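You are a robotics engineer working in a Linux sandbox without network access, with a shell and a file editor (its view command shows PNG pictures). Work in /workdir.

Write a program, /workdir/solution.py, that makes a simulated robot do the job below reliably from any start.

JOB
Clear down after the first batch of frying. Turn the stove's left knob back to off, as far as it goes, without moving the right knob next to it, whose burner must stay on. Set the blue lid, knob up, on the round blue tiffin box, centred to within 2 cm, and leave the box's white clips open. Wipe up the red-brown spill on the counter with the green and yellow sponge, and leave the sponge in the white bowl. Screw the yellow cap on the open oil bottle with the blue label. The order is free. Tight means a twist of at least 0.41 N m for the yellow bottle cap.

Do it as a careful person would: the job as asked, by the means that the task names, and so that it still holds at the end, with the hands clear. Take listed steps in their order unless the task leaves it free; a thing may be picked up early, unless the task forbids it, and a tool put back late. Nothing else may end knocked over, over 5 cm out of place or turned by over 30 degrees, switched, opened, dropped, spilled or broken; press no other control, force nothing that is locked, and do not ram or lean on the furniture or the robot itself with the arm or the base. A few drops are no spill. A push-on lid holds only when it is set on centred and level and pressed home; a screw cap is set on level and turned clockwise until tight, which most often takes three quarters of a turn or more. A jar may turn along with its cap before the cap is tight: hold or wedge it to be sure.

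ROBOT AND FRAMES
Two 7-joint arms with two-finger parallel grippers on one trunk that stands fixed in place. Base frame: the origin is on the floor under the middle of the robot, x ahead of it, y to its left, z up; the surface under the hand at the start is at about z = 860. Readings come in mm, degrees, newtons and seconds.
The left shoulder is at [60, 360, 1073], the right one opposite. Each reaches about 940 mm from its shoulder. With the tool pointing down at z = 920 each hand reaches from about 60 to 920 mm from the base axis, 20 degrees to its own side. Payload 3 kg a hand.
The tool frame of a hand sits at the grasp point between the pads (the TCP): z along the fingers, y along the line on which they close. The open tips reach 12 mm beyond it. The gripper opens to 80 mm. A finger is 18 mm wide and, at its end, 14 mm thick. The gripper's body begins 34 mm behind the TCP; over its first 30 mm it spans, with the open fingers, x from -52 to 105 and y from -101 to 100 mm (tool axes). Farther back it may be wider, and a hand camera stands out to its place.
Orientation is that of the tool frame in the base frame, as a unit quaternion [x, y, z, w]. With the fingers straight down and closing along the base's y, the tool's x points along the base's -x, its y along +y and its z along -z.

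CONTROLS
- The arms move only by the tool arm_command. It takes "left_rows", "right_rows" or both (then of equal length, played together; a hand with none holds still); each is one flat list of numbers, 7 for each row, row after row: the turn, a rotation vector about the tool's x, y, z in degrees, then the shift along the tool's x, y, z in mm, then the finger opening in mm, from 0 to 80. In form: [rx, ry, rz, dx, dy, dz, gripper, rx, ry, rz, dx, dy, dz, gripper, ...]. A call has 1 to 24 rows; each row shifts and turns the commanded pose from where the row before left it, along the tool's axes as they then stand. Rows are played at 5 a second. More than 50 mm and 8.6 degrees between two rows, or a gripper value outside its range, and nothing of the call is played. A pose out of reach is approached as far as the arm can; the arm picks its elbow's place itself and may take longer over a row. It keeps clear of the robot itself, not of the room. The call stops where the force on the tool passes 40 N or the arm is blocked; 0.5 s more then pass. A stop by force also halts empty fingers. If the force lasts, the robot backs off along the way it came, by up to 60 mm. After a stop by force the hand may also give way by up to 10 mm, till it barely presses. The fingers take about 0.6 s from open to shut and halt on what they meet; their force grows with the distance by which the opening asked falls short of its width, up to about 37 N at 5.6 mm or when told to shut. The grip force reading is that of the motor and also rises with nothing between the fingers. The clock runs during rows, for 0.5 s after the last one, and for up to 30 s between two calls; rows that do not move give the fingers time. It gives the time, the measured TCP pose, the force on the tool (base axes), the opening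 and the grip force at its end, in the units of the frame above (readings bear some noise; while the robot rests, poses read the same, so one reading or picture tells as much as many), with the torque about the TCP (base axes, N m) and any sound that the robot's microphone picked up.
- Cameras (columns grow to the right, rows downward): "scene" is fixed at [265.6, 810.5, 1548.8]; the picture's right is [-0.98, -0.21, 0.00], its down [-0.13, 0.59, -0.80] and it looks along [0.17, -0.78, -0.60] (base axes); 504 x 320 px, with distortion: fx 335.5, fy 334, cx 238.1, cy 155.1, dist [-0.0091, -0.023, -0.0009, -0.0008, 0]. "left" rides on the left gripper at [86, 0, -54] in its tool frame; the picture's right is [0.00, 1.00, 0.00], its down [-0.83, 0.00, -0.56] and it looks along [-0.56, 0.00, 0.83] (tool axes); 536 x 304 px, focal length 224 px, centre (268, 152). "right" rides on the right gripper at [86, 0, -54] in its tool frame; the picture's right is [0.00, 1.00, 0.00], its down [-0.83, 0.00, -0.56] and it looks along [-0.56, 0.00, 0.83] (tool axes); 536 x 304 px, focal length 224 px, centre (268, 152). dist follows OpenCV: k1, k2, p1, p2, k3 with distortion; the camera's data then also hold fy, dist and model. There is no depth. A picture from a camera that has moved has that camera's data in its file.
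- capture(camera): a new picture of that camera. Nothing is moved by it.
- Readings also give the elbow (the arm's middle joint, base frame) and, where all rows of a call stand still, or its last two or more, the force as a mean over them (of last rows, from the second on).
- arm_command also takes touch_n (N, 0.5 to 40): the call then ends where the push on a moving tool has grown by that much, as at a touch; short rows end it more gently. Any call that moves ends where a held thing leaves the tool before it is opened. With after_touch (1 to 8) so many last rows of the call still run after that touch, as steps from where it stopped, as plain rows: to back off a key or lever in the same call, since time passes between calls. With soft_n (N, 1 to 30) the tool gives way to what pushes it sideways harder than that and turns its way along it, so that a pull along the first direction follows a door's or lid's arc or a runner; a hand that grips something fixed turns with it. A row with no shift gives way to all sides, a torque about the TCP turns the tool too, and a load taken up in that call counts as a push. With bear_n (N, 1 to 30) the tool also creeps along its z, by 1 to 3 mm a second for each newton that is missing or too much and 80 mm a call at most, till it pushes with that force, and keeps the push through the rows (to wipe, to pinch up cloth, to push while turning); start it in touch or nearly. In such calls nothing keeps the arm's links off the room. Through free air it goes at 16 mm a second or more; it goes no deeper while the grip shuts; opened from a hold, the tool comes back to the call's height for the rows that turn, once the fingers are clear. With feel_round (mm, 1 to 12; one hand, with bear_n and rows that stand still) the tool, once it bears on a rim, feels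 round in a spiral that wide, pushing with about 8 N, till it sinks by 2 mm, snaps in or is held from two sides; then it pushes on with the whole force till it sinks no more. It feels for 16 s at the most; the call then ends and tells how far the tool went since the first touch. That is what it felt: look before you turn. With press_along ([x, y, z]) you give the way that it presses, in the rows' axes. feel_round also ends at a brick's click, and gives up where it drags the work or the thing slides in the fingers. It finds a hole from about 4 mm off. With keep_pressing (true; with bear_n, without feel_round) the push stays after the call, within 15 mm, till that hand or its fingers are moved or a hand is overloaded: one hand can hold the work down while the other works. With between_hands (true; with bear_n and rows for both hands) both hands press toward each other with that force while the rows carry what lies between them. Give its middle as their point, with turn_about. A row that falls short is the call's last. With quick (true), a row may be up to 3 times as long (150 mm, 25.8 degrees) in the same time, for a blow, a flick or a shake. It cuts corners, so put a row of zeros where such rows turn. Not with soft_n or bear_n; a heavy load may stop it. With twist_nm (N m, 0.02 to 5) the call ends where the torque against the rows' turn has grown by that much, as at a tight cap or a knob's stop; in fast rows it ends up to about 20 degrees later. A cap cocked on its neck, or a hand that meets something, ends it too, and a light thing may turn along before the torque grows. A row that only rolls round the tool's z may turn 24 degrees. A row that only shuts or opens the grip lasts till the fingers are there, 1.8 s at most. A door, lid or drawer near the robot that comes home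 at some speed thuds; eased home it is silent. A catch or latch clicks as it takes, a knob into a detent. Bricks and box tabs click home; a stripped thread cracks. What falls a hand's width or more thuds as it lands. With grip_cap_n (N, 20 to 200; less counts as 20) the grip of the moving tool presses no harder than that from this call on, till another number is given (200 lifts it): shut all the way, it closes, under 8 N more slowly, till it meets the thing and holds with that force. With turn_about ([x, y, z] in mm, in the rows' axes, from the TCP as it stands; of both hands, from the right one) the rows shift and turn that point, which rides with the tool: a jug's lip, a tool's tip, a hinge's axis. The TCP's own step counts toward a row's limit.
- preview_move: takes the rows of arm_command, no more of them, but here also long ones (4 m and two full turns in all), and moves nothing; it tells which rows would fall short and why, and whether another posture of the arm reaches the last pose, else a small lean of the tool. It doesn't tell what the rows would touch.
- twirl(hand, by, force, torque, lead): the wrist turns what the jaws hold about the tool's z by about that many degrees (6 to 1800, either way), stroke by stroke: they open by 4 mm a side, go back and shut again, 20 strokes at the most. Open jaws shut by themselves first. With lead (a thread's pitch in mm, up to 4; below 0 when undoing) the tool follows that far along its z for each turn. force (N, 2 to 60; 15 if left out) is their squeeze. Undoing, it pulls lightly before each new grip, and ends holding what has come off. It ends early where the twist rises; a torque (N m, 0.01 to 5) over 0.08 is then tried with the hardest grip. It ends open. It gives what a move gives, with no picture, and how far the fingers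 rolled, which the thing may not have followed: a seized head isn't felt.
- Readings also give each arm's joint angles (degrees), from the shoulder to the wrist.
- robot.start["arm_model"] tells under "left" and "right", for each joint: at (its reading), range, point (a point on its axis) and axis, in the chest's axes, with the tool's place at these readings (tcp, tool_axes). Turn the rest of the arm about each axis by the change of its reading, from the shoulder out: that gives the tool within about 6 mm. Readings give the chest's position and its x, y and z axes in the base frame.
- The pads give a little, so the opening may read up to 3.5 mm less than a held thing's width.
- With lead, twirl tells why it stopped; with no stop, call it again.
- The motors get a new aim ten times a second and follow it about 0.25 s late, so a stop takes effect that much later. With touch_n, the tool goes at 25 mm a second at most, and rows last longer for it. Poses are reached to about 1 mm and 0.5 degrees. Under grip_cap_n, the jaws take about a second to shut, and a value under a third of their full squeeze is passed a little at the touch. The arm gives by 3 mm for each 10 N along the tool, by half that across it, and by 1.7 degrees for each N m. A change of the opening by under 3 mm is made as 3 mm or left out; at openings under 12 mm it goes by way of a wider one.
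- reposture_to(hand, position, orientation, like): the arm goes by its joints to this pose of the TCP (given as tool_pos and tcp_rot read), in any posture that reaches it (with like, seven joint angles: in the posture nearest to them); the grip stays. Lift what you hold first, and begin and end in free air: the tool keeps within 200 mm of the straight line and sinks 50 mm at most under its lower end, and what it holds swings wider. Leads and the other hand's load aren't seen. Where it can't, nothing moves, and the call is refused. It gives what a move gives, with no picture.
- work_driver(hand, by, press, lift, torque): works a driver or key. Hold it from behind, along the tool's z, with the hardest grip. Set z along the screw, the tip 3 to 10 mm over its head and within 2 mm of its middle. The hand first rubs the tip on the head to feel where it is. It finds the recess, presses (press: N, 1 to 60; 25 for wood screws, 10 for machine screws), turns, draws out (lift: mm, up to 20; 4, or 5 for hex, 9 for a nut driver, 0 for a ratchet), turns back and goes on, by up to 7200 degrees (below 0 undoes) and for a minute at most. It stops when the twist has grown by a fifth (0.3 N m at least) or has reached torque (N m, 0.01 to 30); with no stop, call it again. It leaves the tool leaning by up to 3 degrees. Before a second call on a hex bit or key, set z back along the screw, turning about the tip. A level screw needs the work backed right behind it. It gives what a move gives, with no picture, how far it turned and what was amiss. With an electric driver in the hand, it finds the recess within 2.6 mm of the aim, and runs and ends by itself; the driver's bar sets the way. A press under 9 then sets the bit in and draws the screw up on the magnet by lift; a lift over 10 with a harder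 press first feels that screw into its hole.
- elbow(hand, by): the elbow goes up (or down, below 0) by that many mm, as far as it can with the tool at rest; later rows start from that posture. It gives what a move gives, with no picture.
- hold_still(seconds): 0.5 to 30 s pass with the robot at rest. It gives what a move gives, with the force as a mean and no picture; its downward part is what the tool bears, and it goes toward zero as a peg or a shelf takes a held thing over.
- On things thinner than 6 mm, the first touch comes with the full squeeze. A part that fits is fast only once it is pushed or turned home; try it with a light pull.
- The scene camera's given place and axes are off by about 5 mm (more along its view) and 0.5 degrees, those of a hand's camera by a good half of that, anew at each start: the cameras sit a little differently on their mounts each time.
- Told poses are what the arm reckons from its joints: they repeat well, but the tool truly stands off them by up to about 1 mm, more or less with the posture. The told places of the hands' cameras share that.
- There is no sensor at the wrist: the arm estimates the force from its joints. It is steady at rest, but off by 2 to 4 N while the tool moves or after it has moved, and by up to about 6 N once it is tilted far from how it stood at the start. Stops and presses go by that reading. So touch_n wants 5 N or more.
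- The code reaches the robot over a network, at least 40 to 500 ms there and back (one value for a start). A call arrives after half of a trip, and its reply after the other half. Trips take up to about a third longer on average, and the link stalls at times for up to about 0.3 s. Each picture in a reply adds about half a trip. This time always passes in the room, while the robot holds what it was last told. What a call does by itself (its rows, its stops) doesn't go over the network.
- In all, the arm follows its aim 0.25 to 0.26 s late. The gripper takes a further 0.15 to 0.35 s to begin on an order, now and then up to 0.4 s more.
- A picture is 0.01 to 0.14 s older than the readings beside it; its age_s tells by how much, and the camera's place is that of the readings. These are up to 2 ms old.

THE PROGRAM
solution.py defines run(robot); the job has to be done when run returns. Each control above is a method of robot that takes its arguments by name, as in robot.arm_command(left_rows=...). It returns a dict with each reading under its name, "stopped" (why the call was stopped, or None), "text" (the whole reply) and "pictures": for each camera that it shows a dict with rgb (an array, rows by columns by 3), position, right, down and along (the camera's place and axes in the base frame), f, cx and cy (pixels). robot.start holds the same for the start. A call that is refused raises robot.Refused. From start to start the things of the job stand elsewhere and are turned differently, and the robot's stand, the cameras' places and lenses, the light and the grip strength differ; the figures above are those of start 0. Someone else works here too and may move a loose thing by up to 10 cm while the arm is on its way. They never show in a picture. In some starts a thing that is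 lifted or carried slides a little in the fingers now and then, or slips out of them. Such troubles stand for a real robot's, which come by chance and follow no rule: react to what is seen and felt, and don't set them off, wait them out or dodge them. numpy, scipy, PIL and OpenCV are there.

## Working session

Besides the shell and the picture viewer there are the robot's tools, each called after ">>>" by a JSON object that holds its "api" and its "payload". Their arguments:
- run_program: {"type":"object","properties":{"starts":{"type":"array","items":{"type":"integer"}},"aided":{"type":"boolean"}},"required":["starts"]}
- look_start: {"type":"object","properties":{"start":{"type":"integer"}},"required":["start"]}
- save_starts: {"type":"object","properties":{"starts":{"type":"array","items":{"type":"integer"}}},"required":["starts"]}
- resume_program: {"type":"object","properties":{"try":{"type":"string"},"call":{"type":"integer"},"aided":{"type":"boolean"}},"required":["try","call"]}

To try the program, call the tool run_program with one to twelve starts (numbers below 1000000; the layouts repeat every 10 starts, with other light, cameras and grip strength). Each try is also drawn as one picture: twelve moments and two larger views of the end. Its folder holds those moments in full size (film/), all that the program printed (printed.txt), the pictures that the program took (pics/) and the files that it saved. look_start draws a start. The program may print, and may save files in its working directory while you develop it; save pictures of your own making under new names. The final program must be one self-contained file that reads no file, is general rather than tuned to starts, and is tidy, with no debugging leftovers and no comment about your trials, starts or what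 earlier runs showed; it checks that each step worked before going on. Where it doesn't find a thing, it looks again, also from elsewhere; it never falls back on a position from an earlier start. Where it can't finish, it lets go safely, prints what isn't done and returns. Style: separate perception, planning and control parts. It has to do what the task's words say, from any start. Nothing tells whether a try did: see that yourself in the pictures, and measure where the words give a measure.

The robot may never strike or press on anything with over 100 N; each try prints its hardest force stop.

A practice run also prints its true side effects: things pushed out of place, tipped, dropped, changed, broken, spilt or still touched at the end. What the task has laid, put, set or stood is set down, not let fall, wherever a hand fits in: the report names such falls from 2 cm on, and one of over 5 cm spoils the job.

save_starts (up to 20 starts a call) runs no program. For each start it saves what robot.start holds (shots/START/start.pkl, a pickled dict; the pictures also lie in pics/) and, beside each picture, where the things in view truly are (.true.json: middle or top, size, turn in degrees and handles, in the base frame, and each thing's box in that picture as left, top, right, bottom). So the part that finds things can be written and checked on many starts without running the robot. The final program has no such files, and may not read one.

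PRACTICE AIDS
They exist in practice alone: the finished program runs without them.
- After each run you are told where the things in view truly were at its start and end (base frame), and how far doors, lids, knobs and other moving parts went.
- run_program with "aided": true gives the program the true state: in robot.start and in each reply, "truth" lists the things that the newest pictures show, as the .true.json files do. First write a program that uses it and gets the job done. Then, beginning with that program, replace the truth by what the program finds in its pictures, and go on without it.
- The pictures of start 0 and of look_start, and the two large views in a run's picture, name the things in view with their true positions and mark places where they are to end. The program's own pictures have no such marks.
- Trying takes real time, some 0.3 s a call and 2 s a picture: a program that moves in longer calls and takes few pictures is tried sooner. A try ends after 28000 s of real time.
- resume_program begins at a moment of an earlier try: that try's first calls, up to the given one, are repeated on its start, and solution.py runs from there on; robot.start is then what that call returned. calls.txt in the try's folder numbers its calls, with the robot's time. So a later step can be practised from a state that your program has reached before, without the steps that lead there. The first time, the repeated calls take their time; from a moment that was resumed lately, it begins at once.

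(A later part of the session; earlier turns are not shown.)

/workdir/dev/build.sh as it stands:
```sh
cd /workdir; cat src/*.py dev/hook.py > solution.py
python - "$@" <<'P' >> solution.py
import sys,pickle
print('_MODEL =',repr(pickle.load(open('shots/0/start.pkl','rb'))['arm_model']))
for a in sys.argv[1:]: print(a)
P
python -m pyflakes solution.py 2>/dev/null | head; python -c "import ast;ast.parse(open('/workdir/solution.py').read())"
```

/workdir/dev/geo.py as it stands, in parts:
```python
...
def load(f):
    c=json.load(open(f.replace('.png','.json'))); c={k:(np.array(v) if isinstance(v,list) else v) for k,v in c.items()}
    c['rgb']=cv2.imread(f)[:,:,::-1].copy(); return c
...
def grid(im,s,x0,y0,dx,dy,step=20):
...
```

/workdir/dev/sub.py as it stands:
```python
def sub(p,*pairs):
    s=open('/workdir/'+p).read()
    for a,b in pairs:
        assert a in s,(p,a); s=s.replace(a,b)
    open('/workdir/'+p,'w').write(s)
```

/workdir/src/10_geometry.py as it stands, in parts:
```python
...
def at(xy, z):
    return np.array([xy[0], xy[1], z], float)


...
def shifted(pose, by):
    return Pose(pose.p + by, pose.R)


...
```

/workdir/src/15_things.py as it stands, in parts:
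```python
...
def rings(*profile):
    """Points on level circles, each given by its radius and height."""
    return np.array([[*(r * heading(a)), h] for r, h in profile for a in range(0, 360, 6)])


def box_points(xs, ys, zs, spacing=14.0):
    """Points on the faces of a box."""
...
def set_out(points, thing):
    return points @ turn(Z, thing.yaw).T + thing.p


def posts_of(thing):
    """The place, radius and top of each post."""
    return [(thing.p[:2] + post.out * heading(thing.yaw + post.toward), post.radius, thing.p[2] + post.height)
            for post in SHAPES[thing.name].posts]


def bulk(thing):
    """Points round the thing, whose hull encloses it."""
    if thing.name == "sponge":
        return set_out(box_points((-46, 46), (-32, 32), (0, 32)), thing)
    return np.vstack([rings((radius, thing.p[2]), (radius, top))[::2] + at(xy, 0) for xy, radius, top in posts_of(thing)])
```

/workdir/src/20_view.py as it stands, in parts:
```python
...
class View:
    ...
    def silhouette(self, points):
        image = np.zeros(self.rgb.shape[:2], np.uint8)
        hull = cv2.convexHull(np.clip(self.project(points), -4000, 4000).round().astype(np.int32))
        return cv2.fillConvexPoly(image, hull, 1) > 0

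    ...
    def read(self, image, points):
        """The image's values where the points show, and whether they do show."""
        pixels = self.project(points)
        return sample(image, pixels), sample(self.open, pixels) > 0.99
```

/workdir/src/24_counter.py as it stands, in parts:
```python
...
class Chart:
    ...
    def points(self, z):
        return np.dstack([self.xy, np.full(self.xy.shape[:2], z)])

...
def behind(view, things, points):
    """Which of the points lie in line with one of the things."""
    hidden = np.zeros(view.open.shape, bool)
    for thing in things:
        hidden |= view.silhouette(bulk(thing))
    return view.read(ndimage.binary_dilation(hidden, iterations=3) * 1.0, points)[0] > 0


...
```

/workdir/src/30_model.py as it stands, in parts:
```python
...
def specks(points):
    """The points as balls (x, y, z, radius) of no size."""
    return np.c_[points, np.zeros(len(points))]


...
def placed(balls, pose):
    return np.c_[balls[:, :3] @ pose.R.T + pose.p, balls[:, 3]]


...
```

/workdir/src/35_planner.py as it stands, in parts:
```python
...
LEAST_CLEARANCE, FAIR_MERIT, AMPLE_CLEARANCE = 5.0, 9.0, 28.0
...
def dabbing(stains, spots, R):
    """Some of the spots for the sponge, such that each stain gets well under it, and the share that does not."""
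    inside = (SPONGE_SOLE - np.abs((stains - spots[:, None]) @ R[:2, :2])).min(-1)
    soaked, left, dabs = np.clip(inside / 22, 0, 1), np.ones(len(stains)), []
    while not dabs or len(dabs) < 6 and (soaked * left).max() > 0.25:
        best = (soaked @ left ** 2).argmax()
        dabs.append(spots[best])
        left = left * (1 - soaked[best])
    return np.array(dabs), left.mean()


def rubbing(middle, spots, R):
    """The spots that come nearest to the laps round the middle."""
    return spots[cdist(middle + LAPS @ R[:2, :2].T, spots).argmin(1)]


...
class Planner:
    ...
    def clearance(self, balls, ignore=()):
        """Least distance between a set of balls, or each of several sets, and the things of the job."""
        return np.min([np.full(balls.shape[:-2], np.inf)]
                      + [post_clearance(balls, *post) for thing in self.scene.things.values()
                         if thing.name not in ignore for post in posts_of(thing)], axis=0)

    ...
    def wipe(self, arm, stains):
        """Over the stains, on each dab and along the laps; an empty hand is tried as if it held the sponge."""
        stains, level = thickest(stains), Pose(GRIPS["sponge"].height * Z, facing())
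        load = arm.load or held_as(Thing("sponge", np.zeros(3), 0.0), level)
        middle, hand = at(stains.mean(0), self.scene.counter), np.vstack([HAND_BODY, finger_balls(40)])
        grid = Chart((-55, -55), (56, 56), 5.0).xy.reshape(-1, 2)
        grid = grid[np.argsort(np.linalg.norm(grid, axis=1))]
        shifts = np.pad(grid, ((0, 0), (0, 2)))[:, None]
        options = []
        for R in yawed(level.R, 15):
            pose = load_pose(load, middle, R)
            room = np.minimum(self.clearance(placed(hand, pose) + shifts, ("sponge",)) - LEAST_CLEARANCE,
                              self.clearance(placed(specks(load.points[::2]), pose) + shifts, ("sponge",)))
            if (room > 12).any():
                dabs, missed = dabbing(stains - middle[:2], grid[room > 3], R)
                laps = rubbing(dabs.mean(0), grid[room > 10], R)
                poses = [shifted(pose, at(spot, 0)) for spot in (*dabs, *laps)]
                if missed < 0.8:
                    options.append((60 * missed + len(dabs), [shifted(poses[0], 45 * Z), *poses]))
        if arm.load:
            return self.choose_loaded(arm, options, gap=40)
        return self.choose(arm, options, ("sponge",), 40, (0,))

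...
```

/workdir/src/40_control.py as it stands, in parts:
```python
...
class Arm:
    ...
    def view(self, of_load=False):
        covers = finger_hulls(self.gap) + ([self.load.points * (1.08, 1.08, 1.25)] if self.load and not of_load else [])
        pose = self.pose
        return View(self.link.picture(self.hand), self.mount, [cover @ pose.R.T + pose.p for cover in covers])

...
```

View /workdir/dev/b.png

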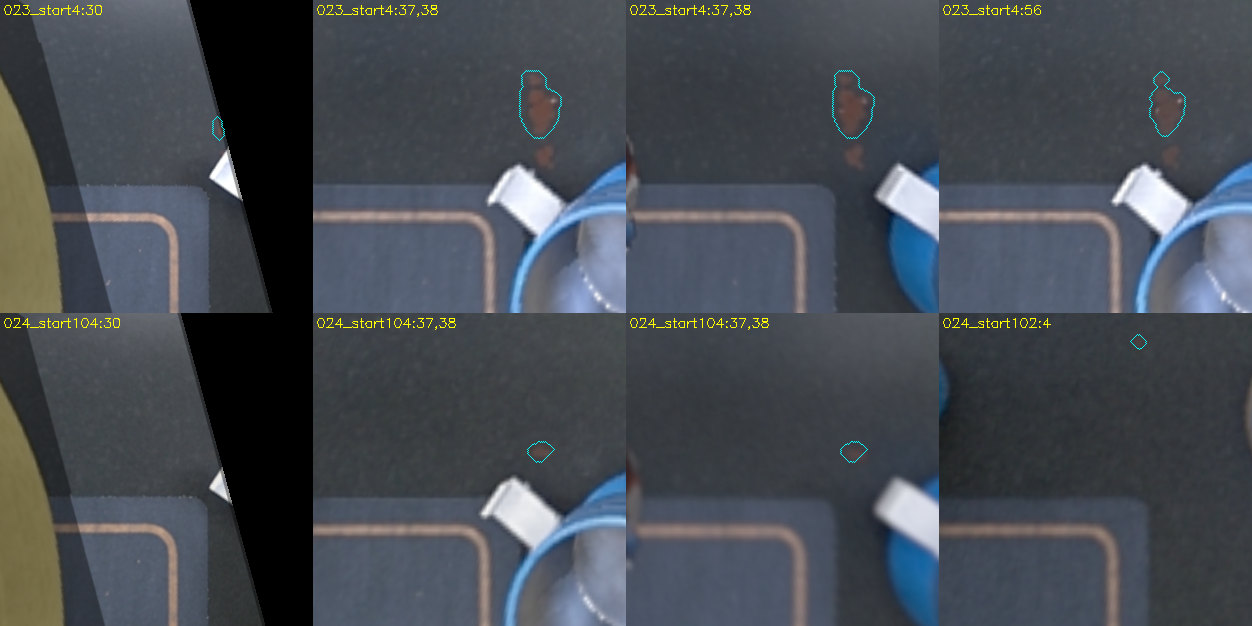

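View /workdir/dev/a.png

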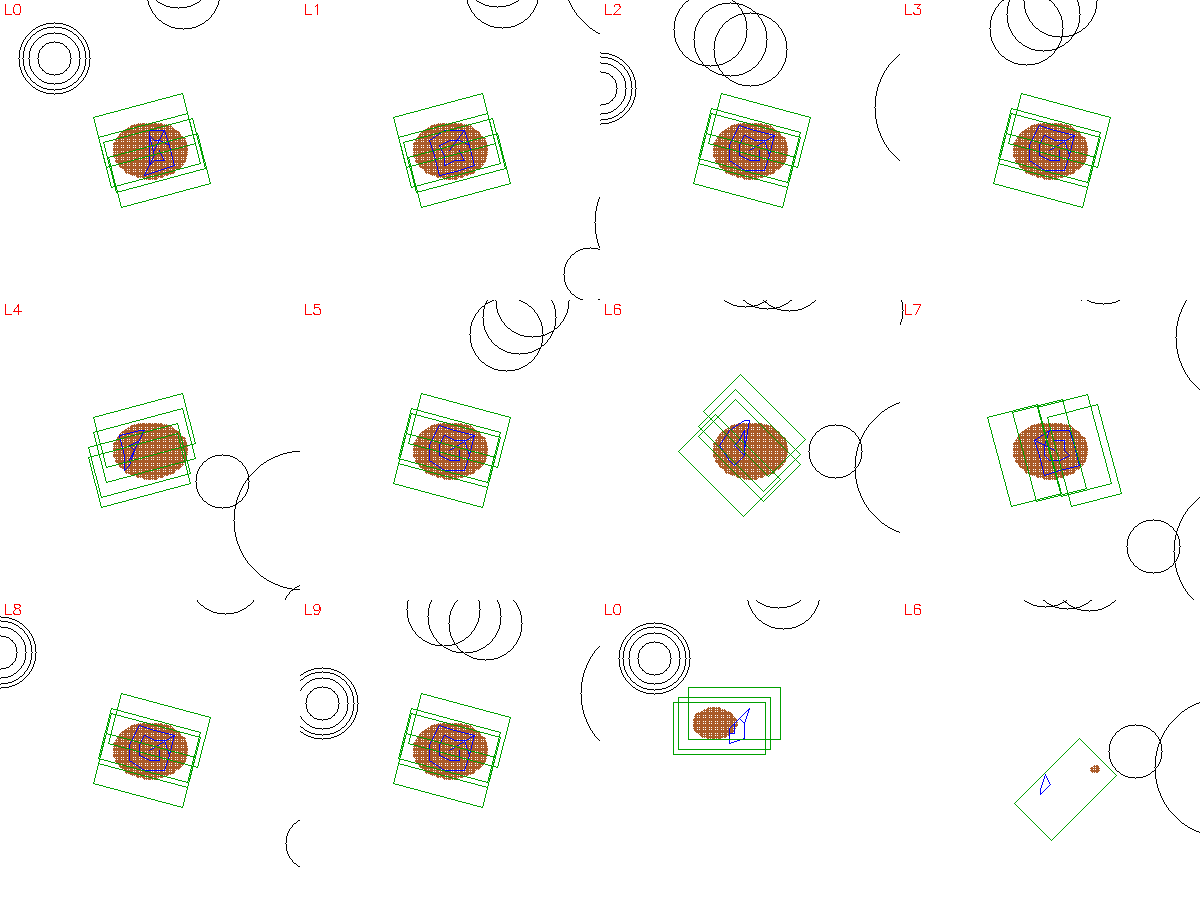

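```bash
cd /workdir; python - <<'E'
exec(open('/workdir/dev/sub.py').read())
sub('src/15_things.py',
('''def bulk(thing):
    """Points round the thing, whose hull encloses it."""
    if thing.name == "sponge":
        return set_out(box_points((-46, 46), (-32, 32), (0, 32)), thing)
    return np.vstack([rings((radius, thing.p[2]), (radius, top))[::2] + at(xy, 0) for xy, radius, top in posts_of(thing)])
''','''def hulls(thing):
    """Convex sets of points that together enclose the thing."""
    if thing.name == "sponge":
        return [set_out(box_points((-46, 46), (-32, 32), (0, 32)), thing)]
    return [rings((radius, thing.p[2]), (radius, top))[::2] + at(xy, 0) for xy, radius, top in posts_of(thing)]


def bulk(thing):
    return np.vstack(hulls(thing))
'''))
sub('src/24_counter.py',
('''    for thing in things:
        hidden |= view.silhouette(bulk(thing))
''','''    for hull in itertools.chain(*map(hulls, things)):
        hidden |= view.silhouette(hull)
'''))
sub('src/35_planner.py',
('''    """Some of the spots for the sponge, such that each stain gets well under it, and the share that does not."""''',
 '''    """Some of the spots for the sponge, such that each stain gets well under it. Also gives the share of the stains
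    that stick out from under the first dab, and the share that all of them miss."""'''),
('''        dabs.append(spots[best])
        left = left * (1 - soaked[best])
    return np.array(dabs), left.mean()''','''        dabs.append(best)
        left = left * (1 - soaked[best])
    return spots[dabs], (inside[dabs[0]] < 4).mean(), left.mean()'''),
('''            room = np.minimum(self.clearance(placed(hand, pose) + shifts, ("sponge",)) - LEAST_CLEARANCE,
                              self.clearance(placed(specks(load.points[::2]), pose) + shifts, ("sponge",)))
            if (room > 12).any():
                dabs, missed = dabbing(stains - middle[:2], grid[room > 3], R)
                laps = rubbing(dabs.mean(0), grid[room > 10], R)
                poses = [shifted(pose, at(spot, 0)) for spot in (*dabs, *laps)]
                if missed < 0.8:
                    options.append((60 * missed + len(dabs), [shifted(poses[0], 45 * Z), *poses]))
''','''            room, sponge_room = (self.clearance(placed(balls, pose) + shifts, ("sponge",))
                                 for balls in (hand, specks(load.points[::2])))
            to_dab, to_rub = grid[(room > 8) & (sponge_room > -2)], grid[(room > 13) & (sponge_room > -2)]
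            if len(to_rub):
                dabs, sticking_out, missed = dabbing(stains - middle[:2], to_dab, R)
                poses = [shifted(pose, at(spot, 0)) for spot in (*dabs, *rubbing(dabs.mean(0), to_rub, R))]
                if missed < 0.8:
                    options.append((50 * sticking_out + 80 * missed, [shifted(poses[0], 45 * Z), *poses]))
'''),
('''        """Over the stains, on each dab and along the laps; an empty hand is tried as if it held the sponge."""''',
'''        """Over the stains, on each dab and along the laps; an empty hand is tried as if it held the sponge.

        The hand keeps clear of things, while the soft sponge may just brush them."""'''))
E
python dev/t17.py; bash dev/build.sh
```

```text
0 ['None', 'm4 yaw-75 tilt0 J3=0 J4=121 J7=-34 dabs 4'] 8.5s
1 ['m20 yaw90 tilt0 J3=0 J4=120 J7=-48 dabs 4', 'm19 yaw-75 tilt0 J3=0 J4=127 J7=-38 dabs 4'] 6.5s
2 ['None', 'm20 yaw-90 tilt0 J3=0 J4=133 J7=-57 dabs 4'] 8.1s
3 ['m20 yaw90 tilt0 J3=0 J4=112 J7=-45 dabs 4', 'm20 yaw-90 tilt0 J3=0 J4=133 J7=-57 dabs 4'] 6.3s
4 ['None', 'm0 yaw-75 tilt0 J3=0 J4=119 J7=-34 dabs 5'] 8.0s
5 ['m20 yaw90 tilt0 J3=0 J4=120 J7=-48 dabs 4', 'm20 yaw-90 tilt0 J3=0 J4=127 J7=-53 dabs 4'] 6.5s
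6 ['None', 'm0 yaw-75 tilt0 J3=0 J4=132 J7=-41 dabs 6'] 8.0s
7 ['m20 yaw90 tilt0 J3=0 J4=112 J7=-45 dabs 4', 'm17 yaw-90 tilt0 J3=0 J4=133 J7=-57 dabs 4'] 6.5s
8 ['m-11 yaw15 tilt0 J3=0 J4=111 J7=30 dabs 5', 'm20 yaw-90 tilt0 J3=0 J4=133 J7=-57 dabs 4'] 7.8s
9 ['None', 'm18 yaw-105 tilt0 J3=0 J4=133 J7=-72 dabs 4'] 7.4s
0 ['None', 'm6 yaw-90 tilt0 J3=0 J4=120 J7=-46 dabs 2'] 7.7s
6 ['m-5 yaw120 tilt0 J3=0 J4=100 J7=-77 dabs 1', 'm-19 yaw-45 tilt0 J3=0 J4=128 J7=-16 dabs 1'] 5.9s
```

View /workdir/dev/a.png

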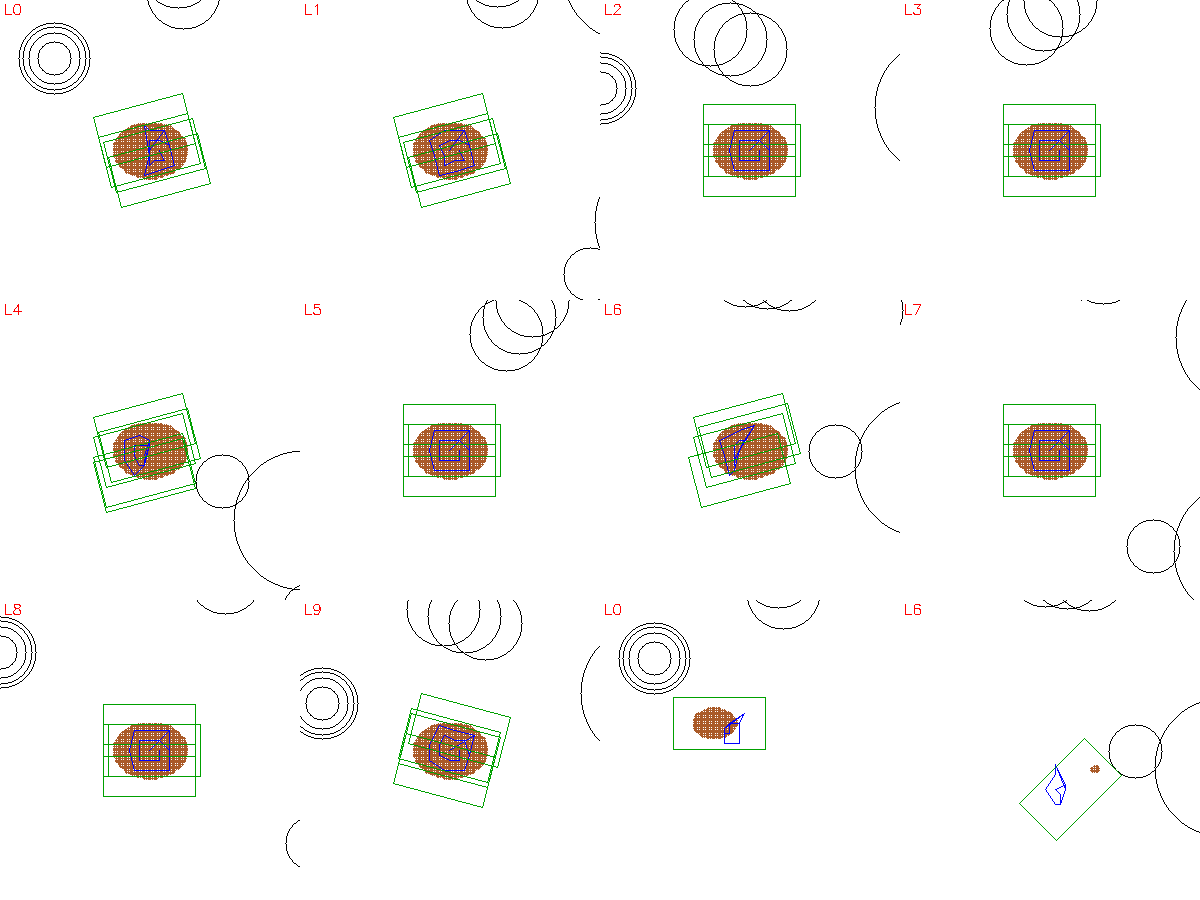

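>>> {"api": "run_program", "payload": {"starts": [100,4,116,114,110,126], "aided": true}}

```text
start 100: the program ran to its end; ended at 439 s after 225 calls; force stops 0; side effects: none; picture: runs/027_start100/film.png
truly, at the start (base frame, mm): left stove knob middle [934.0, 5.0, 906.0], turned to 90.0 degrees (shut 0.0, open 170.0); tiffin lid middle [325.0, 308.0, 879.0], turned 164.0 degrees; blue tiffin box middle [626.0, 216.0, 903.0], turned -175.0 degrees; sponge middle [319.0, 7.0, 876.0]; mixing bowl top [385.0, -388.0, 868.0], turned -125.0 degrees; blue oil bottle middle [406.0, -117.0, 961.0], turned -8.0 degrees; right stove knob middle [934.0, -85.0, 906.0], turned to 90.0 degrees (shut 0.0, open 170.0); kadai pan middle [674.0, -240.0, 908.0], turned -90.0 degrees; side tiffin clip middle [528.0, 200.0, 906.0], turned to 100.0 degrees (shut 0.0, open 100.0); front tiffin clip middle [667.0, 307.0, 906.0], turned to 100.0 degrees (shut 0.0, open 100.0); mustard cup middle [602.0, -401.0, 885.0], turned -90.0 degrees; back tiffin clip middle [694.0, 144.0, 906.0], turned to 100.0 degrees (shut 0.0, open 100.0); salt jar lid middle [879.0, -256.0, 967.0], turned -90.0 degrees; coriander cup middle [663.0, -411.0, 885.0], turned -90.0 degrees; blue work mat middle [734.0, -183.0, 861.0], turned -90.0 degrees; cumin cup middle [563.0, -449.0, 885.0], turned -90.0 degrees
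truly, at the end (base frame, mm): left stove knob middle [934.0, 5.0, 906.0], turned to 0.0 degrees (shut 0.0, open 170.0); tiffin lid middle [628.0, 216.0, 960.0], turned -166.0 degrees; blue tiffin box middle [626.0, 216.0, 903.0], turned -175.0 degrees; sponge middle [385.0, -388.0, 900.0]; mixing bowl top [385.0, -388.0, 868.0], turned -125.0 degrees; blue oil bottle middle [407.0, -117.0, 961.0], turned -14.0 degrees; right stove knob middle [934.0, -85.0, 906.0], turned to 90.0 degrees (shut 0.0, open 170.0); yellow bottle cap middle [407.0, -117.0, 1057.0], turned -87.0 degrees; cereal bowl middle [385.0, -388.0, 894.0], turned -125.0 degrees; side tiffin clip middle [528.0, 200.0, 906.0], turned to 100.0 degrees (shut 0.0, open 100.0)
truly, parts that move: left stove knob turns from 0 (shut) to 170 (open) degrees: 90 at the start, -0 to 90 on the way, 0 at the end; right stove knob turns from 0 (shut) to 170 (open) degrees: 90 at the start, 90 to 90 on the way, 90 at the end; side tiffin clip turns from 0 (shut) to 100 (open) degrees: 100 at the start, 100 to 100 on the way, 100 at the end; front tiffin clip turns from 0 (shut) to 100 (open) degrees: 100 at the start, 100 to 100 on the way, 100 at the end; back tiffin clip turns from 0 (shut) to 100 (open) degrees: 100 at the start, 100 to 100 on the way, 100 at the end; top counter unit drawer slides from 0 (shut) to 475 (open) mm: 0 at the start, 0 to 0 on the way, 0 at the end; left counter cupboard door turns from 0 (shut) to 108 (open) degrees: 0 at the start, 0 to 0 on the way, 0 at the end; second counter unit drawer slides from 0 (shut) to 475 (open) mm: 0 at the start, 0 to 0 on the way, 0 at the end
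Done: calibrate the hand cameras.
Done: turn the left knob off.
Done: wipe up the spill.
Done: leave the sponge in the bowl.
Done: screw the cap on the oil bottle.
Done: set the lid on the box.
calls 225 cpu 62

start 4: the program ran to its end; ended at 372 s after 199 calls; force stops 0; side effects: tiffin clip2 was changed; picture: runs/027_start4/film.png
truly, at the start (base frame, mm): left stove knob middle [934.0, 5.0, 906.0], turned to 90.0 degrees (shut 0.0, open 170.0); tiffin lid middle [349.0, 285.0, 879.0], turned -93.0 degrees; blue tiffin box middle [568.0, 132.0, 903.0], turned -3.0 degrees; sponge middle [275.0, 72.0, 876.0]; blue oil bottle middle [454.0, -218.0, 961.0], turned -115.0 degrees; right stove knob middle [934.0, -85.0, 906.0], turned to 90.0 degrees (shut 0.0, open 170.0); kadai pan middle [674.0, -240.0, 908.0], turned -90.0 degrees; mustard cup middle [602.0, -401.0, 885.0], turned -90.0 degrees; back tiffin clip middle [512.0, 214.0, 906.0], turned to 100.0 degrees (shut 0.0, open 100.0); coriander cup middle [663.0, -411.0, 885.0], turned -90.0 degrees; cumin cup middle [563.0, -449.0, 885.0], turned -90.0 degrees; cereal bowl middle [397.0, -372.0, 894.0], turned 93.0 degrees; chilli cup middle [624.0, -459.0, 885.0], turned -90.0 degrees; spice spoon middle [687.0, -481.0, 907.0], turned -110.0 degrees; round spice box middle [624.0, -459.0, 890.0], turned -90.0 degrees; salt jar lid middle [879.0, -256.0, 967.0], turned -90.0 degrees
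truly, at the end (base frame, mm): left stove knob middle [934.0, 5.0, 906.0], turned to 0.5 degrees (shut 0.0, open 170.0); tiffin lid middle [569.0, 132.0, 960.0], turned -95.0 degrees; blue tiffin box middle [568.0, 132.0, 903.0], turned -4.0 degrees; sponge middle [397.0, -372.0, 900.0]; mixing bowl top [397.0, -372.0, 868.0], turned 93.0 degrees; blue oil bottle middle [456.0, -201.0, 961.0], turned -99.0 degrees; right stove knob middle [934.0, -85.0, 906.0], turned to 90.0 degrees (shut 0.0, open 170.0); yellow bottle cap middle [456.0, -201.0, 1057.0], turned -52.0 degrees; cereal bowl middle [397.0, -372.0, 894.0], turned 93.0 degrees; back tiffin clip middle [512.0, 214.0, 906.0], turned to 100.0 degrees (shut 0.0, open 100.0)
truly, parts that move: left stove knob turns from 0 (shut) to 170 (open) degrees: 90 at the start, -0 to 90 on the way, 0.5 at the end; right stove knob turns from 0 (shut) to 170 (open) degrees: 90 at the start, 90 to 90 on the way, 90 at the end; back tiffin clip turns from 0 (shut) to 100 (open) degrees: 100 at the start, 100 to 100 on the way, 100 at the end; front tiffin clip turns from 0 (shut) to 100 (open) degrees: 100 at the start, 57.5 to 100 on the way, 57.6 at the end; side tiffin clip turns from 0 (shut) to 100 (open) degrees: 100 at the start, 100 to 100 on the way, 100 at the end; left counter cupboard door turns from 0 (shut) to 108 (open) degrees: 0 at the start, 0 to 0 on the way, 0 at the end; top counter unit drawer slides from 0 (shut) to 475 (open) mm: 0 at the start, 0 to 0 on the way, 0 at the end
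Done: calibrate the hand cameras.
Done: turn the left knob off.
Done: wipe up the spill.
Done: leave the sponge in the bowl.
Done: screw the cap on the oil bottle.
Done: set the lid on the box.
calls 199 cpu 48

start 116: the program ran to its end; ended at 381 s after 197 calls; force stops 0; side effects: tiffin clip2 was changed; picture: runs/027_start116/film.png
truly, at the start (base frame, mm): left stove knob middle [934.0, 105.0, 906.0], turned to 90.0 degrees (shut 0.0, open 170.0); tiffin lid middle [314.0, 291.0, 879.0], turned -148.0 degrees; blue tiffin box middle [515.0, 253.0, 903.0], turned 20.0 degrees; sponge middle [320.0, 96.0, 876.0]; mixing bowl top [353.0, -352.0, 868.0], turned -15.0 degrees; blue oil bottle middle [475.0, -112.0, 961.0], turned -87.0 degrees; right stove knob middle [934.0, 15.0, 906.0], turned to 90.0 degrees (shut 0.0, open 170.0); front tiffin clip middle [498.0, 155.0, 906.0], turned to 100.0 degrees (shut 0.0, open 100.0); mustard cup middle [602.0, -301.0, 885.0], turned -90.0 degrees; back tiffin clip middle [430.0, 305.0, 906.0], turned to 100.0 degrees (shut 0.0, open 100.0); kadai pan middle [674.0, -140.0, 908.0], turned -90.0 degrees; cumin cup middle [562.0, -350.0, 885.0], turned -90.0 degrees; coriander cup middle [663.0, -311.0, 885.0], turned -90.0 degrees; chilli cup middle [624.0, -359.0, 885.0], turned -90.0 degrees; side tiffin clip middle [606.0, 294.0, 906.0], turned to 100.0 degrees (shut 0.0, open 100.0); round spice box middle [624.0, -359.0, 890.0], turned -90.0 degrees
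truly, at the end (base frame, mm): left stove knob middle [934.0, 105.0, 906.0], turned to 0.0 degrees (shut 0.0, open 170.0); tiffin lid middle [516.0, 253.0, 960.0], turned -148.0 degrees; blue tiffin box middle [515.0, 253.0, 903.0], turned 20.0 degrees; sponge middle [352.0, -353.0, 900.0]; mixing bowl top [353.0, -352.0, 868.0], turned -15.0 degrees; blue oil bottle middle [475.0, -112.0, 961.0], turned -86.0 degrees; right stove knob middle [934.0, 15.0, 906.0], turned to 90.0 degrees (shut 0.0, open 170.0); yellow bottle cap middle [475.0, -112.0, 1057.0], turned -84.0 degrees; back tiffin clip middle [430.0, 305.0, 906.0], turned to 100.0 degrees (shut 0.0, open 100.0); cereal bowl middle [353.0, -352.0, 894.0], turned -15.0 degrees; front tiffin clip middle [498.0, 154.0, 917.0], turned to 76.2 degrees (shut 0.0, open 100.0)
truly, parts that move: left stove knob turns from 0 (shut) to 170 (open) degrees: 90 at the start, -0 to 90 on the way, 0 at the end; right stove knob turns from 0 (shut) to 170 (open) degrees: 90 at the start, 90 to 90 on the way, 90 at the end; front tiffin clip turns from 0 (shut) to 100 (open) degrees: 100 at the start, 76.2 to 100 on the way, 76.2 at the end; back tiffin clip turns from 0 (shut) to 100 (open) degrees: 100 at the start, 100 to 100 on the way, 100 at the end; side tiffin clip turns from 0 (shut) to 100 (open) degrees: 100 at the start, 100 to 100 on the way, 100 at the end; left counter cupboard door turns from 0 (shut) to 108 (open) degrees: 0 at the start, 0 to 0 on the way, 0 at the end; top counter unit drawer slides from 0 (shut) to 475 (open) mm: 0 at the start, 0 to 0 on the way, 0 at the end
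Done: calibrate the hand cameras.
Done: turn the left knob off.
Done: wipe up the spill.
Done: leave the sponge in the bowl.
Done: screw the cap on the oil bottle.
Done: set the lid on the box.
calls 197 cpu 52

start 114: the program ran to its end; ended at 448 s after 198 calls; force stops 0; side effects: tiffin clip2 was changed; picture: runs/027_start114/film.png
truly, at the start (base frame, mm): left stove knob middle [934.0, 5.0, 906.0], turned to 90.0 degrees (shut 0.0, open 170.0); tiffin lid middle [349.0, 285.0, 879.0], turned -93.0 degrees; blue tiffin box middle [568.0, 132.0, 903.0], turned -3.0 degrees; sponge middle [275.0, 72.0, 876.0]; mixing bowl top [397.0, -372.0, 868.0], turned 93.0 degrees; blue oil bottle middle [454.0, -218.0, 961.0], turned -115.0 degrees; right stove knob middle [934.0, -85.0, 906.0], turned to 90.0 degrees (shut 0.0, open 170.0); back tiffin clip middle [512.0, 214.0, 906.0], turned to 100.0 degrees (shut 0.0, open 100.0); front tiffin clip middle [513.0, 49.0, 906.0], turned to 100.0 degrees (shut 0.0, open 100.0); kadai pan middle [674.0, -240.0, 908.0], turned -90.0 degrees; cereal bowl middle [397.0, -372.0, 894.0], turned 93.0 degrees; side tiffin clip middle [668.0, 133.0, 906.0], turned to 100.0 degrees (shut 0.0, open 100.0); yellow bottle cap middle [320.0, -130.0, 868.0], turned -90.0 degrees; mustard cup middle [602.0, -401.0, 885.0], turned -90.0 degrees; cumin cup middle [563.0, -449.0, 885.0], turned -90.0 degrees
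truly, at the end (base frame, mm): left stove knob middle [934.0, 5.0, 906.0], turned to -0.0 degrees (shut 0.0, open 170.0); tiffin lid middle [570.0, 131.0, 960.0], turned -93.0 degrees; blue tiffin box middle [568.0, 132.0, 903.0], turned -4.0 degrees; sponge middle [398.0, -371.0, 900.0]; mixing bowl top [397.0, -372.0, 868.0], turned 93.0 degrees; blue oil bottle middle [454.0, -219.0, 961.0], turned -120.0 degrees; right stove knob middle [934.0, -85.0, 906.0], turned to 90.0 degrees (shut 0.0, open 170.0); yellow bottle cap middle [454.0, -219.0, 1057.0], turned -93.0 degrees; cereal bowl middle [397.0, -372.0, 894.0], turned 93.0 degrees; back tiffin clip middle [512.0, 214.0, 906.0], turned to 100.0 degrees (shut 0.0, open 100.0)
truly, parts that move: left stove knob turns from 0 (shut) to 170 (open) degrees: 90 at the start, -0 to 90 on the way, -0 at the end; right stove knob turns from 0 (shut) to 170 (open) degrees: 90 at the start, 90 to 90 on the way, 90 at the end; back tiffin clip turns from 0 (shut) to 100 (open) degrees: 100 at the start, 100 to 100 on the way, 100 at the end; front tiffin clip turns from 0 (shut) to 100 (open) degrees: 100 at the start, 77.7 to 100 on the way, 77.7 at the end; side tiffin clip turns from 0 (shut) to 100 (open) degrees: 100 at the start, 100 to 100 on the way, 100 at the end; left counter cupboard door turns from 0 (shut) to 108 (open) degrees: 0 at the start, 0 to 0 on the way, 0 at the end; top counter unit drawer slides from 0 (shut) to 475 (open) mm: 0 at the start, 0 to 0 on the way, 0 at the end
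Done: calibrate the hand cameras.
Done: turn the left knob off.
Done: wipe up the spill.
Done: leave the sponge in the bowl.
Done: screw the cap on the oil bottle.
Done: set the lid on the box.
calls 198 cpu 47

start 110: the program ran to its end; ended at 454 s after 236 calls; force stops 0; side effects: none; picture: runs/027_start110/film.png
truly, at the start (base frame, mm): left stove knob middle [934.0, 5.0, 906.0], turned to 90.0 degrees (shut 0.0, open 170.0); tiffin lid middle [325.0, 308.0, 879.0], turned 164.0 degrees; blue tiffin box middle [626.0, 216.0, 903.0], turned -175.0 degrees; sponge middle [319.0, 7.0, 876.0]; mixing bowl top [385.0, -388.0, 868.0], turned -125.0 degrees; blue oil bottle middle [406.0, -117.0, 961.0], turned -8.0 degrees; right stove knob middle [934.0, -85.0, 906.0], turned to 90.0 degrees (shut 0.0, open 170.0); side tiffin clip middle [528.0, 200.0, 906.0], turned to 100.0 degrees (shut 0.0, open 100.0); kadai pan middle [674.0, -240.0, 908.0], turned -90.0 degrees; mustard cup middle [602.0, -401.0, 885.0], turned -90.0 degrees; coriander cup middle [663.0, -411.0, 885.0], turned -90.0 degrees; spice spoon middle [687.0, -481.0, 907.0], turned -110.0 degrees; cumin cup middle [562.0, -450.0, 885.0], turned -90.0 degrees; salt jar lid middle [879.0, -256.0, 967.0], turned -90.0 degrees; chilli cup middle [624.0, -459.0, 885.0], turned -90.0 degrees; front tiffin clip middle [668.0, 306.0, 906.0], turned to 100.0 degrees (shut 0.0, open 100.0)
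truly, at the end (base frame, mm): left stove knob middle [934.0, 5.0, 906.0], turned to 0.0 degrees (shut 0.0, open 170.0); tiffin lid middle [627.0, 215.0, 960.0], turned -166.0 degrees; blue tiffin box middle [626.0, 216.0, 903.0], turned -175.0 degrees; sponge middle [384.0, -388.0, 900.0]; mixing bowl top [385.0, -388.0, 868.0], turned -125.0 degrees; blue oil bottle middle [406.0, -114.0, 961.0], turned -15.0 degrees; right stove knob middle [934.0, -85.0, 906.0], turned to 90.0 degrees (shut 0.0, open 170.0); yellow bottle cap middle [406.0, -114.0, 1057.0], turned -39.0 degrees; cereal bowl middle [385.0, -388.0, 894.0], turned -125.0 degrees; side tiffin clip middle [528.0, 200.0, 906.0], turned to 100.0 degrees (shut 0.0, open 100.0)
truly, parts that move: left stove knob turns from 0 (shut) to 170 (open) degrees: 90 at the start, -0 to 90 on the way, 0 at the end; right stove knob turns from 0 (shut) to 170 (open) degrees: 90 at the start, 90 to 90 on the way, 90 at the end; side tiffin clip turns from 0 (shut) to 100 (open) degrees: 100 at the start, 100 to 100 on the way, 100 at the end; front tiffin clip turns from 0 (shut) to 100 (open) degrees: 100 at the start, 100 to 100 on the way, 100 at the end; back tiffin clip turns from 0 (shut) to 100 (open) degrees: 100 at the start, 100 to 100 on the way, 100 at the end; top counter unit drawer slides from 0 (shut) to 475 (open) mm: 0 at the start, 0 to 0 on the way, 0 at the end; left counter cupboard door turns from 0 (shut) to 108 (open) degrees: 0 at the start, 0 to 0 on the way, 0 at the end
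Done: calibrate the hand cameras.
Done: turn the left knob off.
Done: wipe up the spill.
Done: leave the sponge in the bowl.
Done: screw the cap on the oil bottle.
Done: set the lid on the box.
calls 236 cpu 64

start 126: the program ran to its end; ended at 377 s after 190 calls; force stops 0; side effects: none; picture: runs/027_start126/film.png
truly, at the start (base frame, mm): left stove knob middle [934.0, 105.0, 906.0], turned to 90.0 degrees (shut 0.0, open 170.0); tiffin lid middle [314.0, 291.0, 879.0], turned -148.0 degrees; blue tiffin box middle [515.0, 253.0, 903.0], turned 20.0 degrees; sponge middle [320.0, 96.0, 876.0]; blue oil bottle middle [475.0, -112.0, 961.0], turned -87.0 degrees; right stove knob middle [934.0, 15.0, 906.0], turned to 90.0 degrees (shut 0.0, open 170.0); side tiffin clip middle [606.0, 294.0, 906.0], turned to 100.0 degrees (shut 0.0, open 100.0); front tiffin clip middle [498.0, 155.0, 906.0], turned to 100.0 degrees (shut 0.0, open 100.0); spice spoon middle [687.0, -381.0, 907.0], turned -110.0 degrees; mustard cup middle [602.0, -301.0, 885.0], turned -90.0 degrees; kadai pan middle [674.0, -140.0, 908.0], turned -90.0 degrees; coriander cup middle [663.0, -311.0, 885.0], turned -90.0 degrees; back tiffin clip middle [430.0, 305.0, 906.0], turned to 100.0 degrees (shut 0.0, open 100.0); chilli cup middle [624.0, -359.0, 885.0], turned -90.0 degrees; cumin cup middle [562.0, -350.0, 885.0], turned -90.0 degrees; round spice box middle [624.0, -359.0, 890.0], turned -90.0 degrees
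truly, at the end (base frame, mm): left stove knob middle [934.0, 105.0, 906.0], turned to -0.0 degrees (shut 0.0, open 170.0); tiffin lid middle [516.0, 253.0, 960.0], turned -148.0 degrees; blue tiffin box middle [515.0, 253.0, 903.0], turned 20.0 degrees; sponge middle [352.0, -352.0, 900.0]; mixing bowl top [353.0, -352.0, 868.0], turned -15.0 degrees; blue oil bottle middle [475.0, -112.0, 961.0], turned -85.0 degrees; right stove knob middle [934.0, 15.0, 906.0], turned to 90.0 degrees (shut 0.0, open 170.0); yellow bottle cap middle [475.0, -112.0, 1057.0], turned -81.0 degrees; back tiffin clip middle [430.0, 305.0, 906.0], turned to 100.0 degrees (shut 0.0, open 100.0); cereal bowl middle [353.0, -352.0, 894.0], turned -15.0 degrees; front tiffin clip middle [498.0, 155.0, 906.0], turned to 100.0 degrees (shut 0.0, open 100.0)
truly, parts that move: left stove knob turns from 0 (shut) to 170 (open) degrees: 90 at the start, -0 to 90 on the way, -0 at the end; right stove knob turns from 0 (shut) to 170 (open) degrees: 90 at the start, 90 to 90 on the way, 90 at the end; side tiffin clip turns from 0 (shut) to 100 (open) degrees: 100 at the start, 100 to 100 on the way, 100 at the end; front tiffin clip turns from 0 (shut) to 100 (open) degrees: 100 at the start, 100 to 100 on the way, 100 at the end; back tiffin clip turns from 0 (shut) to 100 (open) degrees: 100 at the start, 100 to 100 on the way, 100 at the end; left counter cupboard door turns from 0 (shut) to 108 (open) degrees: 0 at the start, 0 to 0 on the way, 0 at the end; top counter unit drawer slides from 0 (shut) to 475 (open) mm: 0 at the start, 0 to 0 on the way, 0 at the end
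Done: calibrate the hand cameras.
Done: turn the left knob off.
Done: wipe up the spill.
Done: leave the sponge in the bowl.
Done: screw the cap on the oil bottle.
Done: set the lid on the box.
calls 190 cpu 50
```

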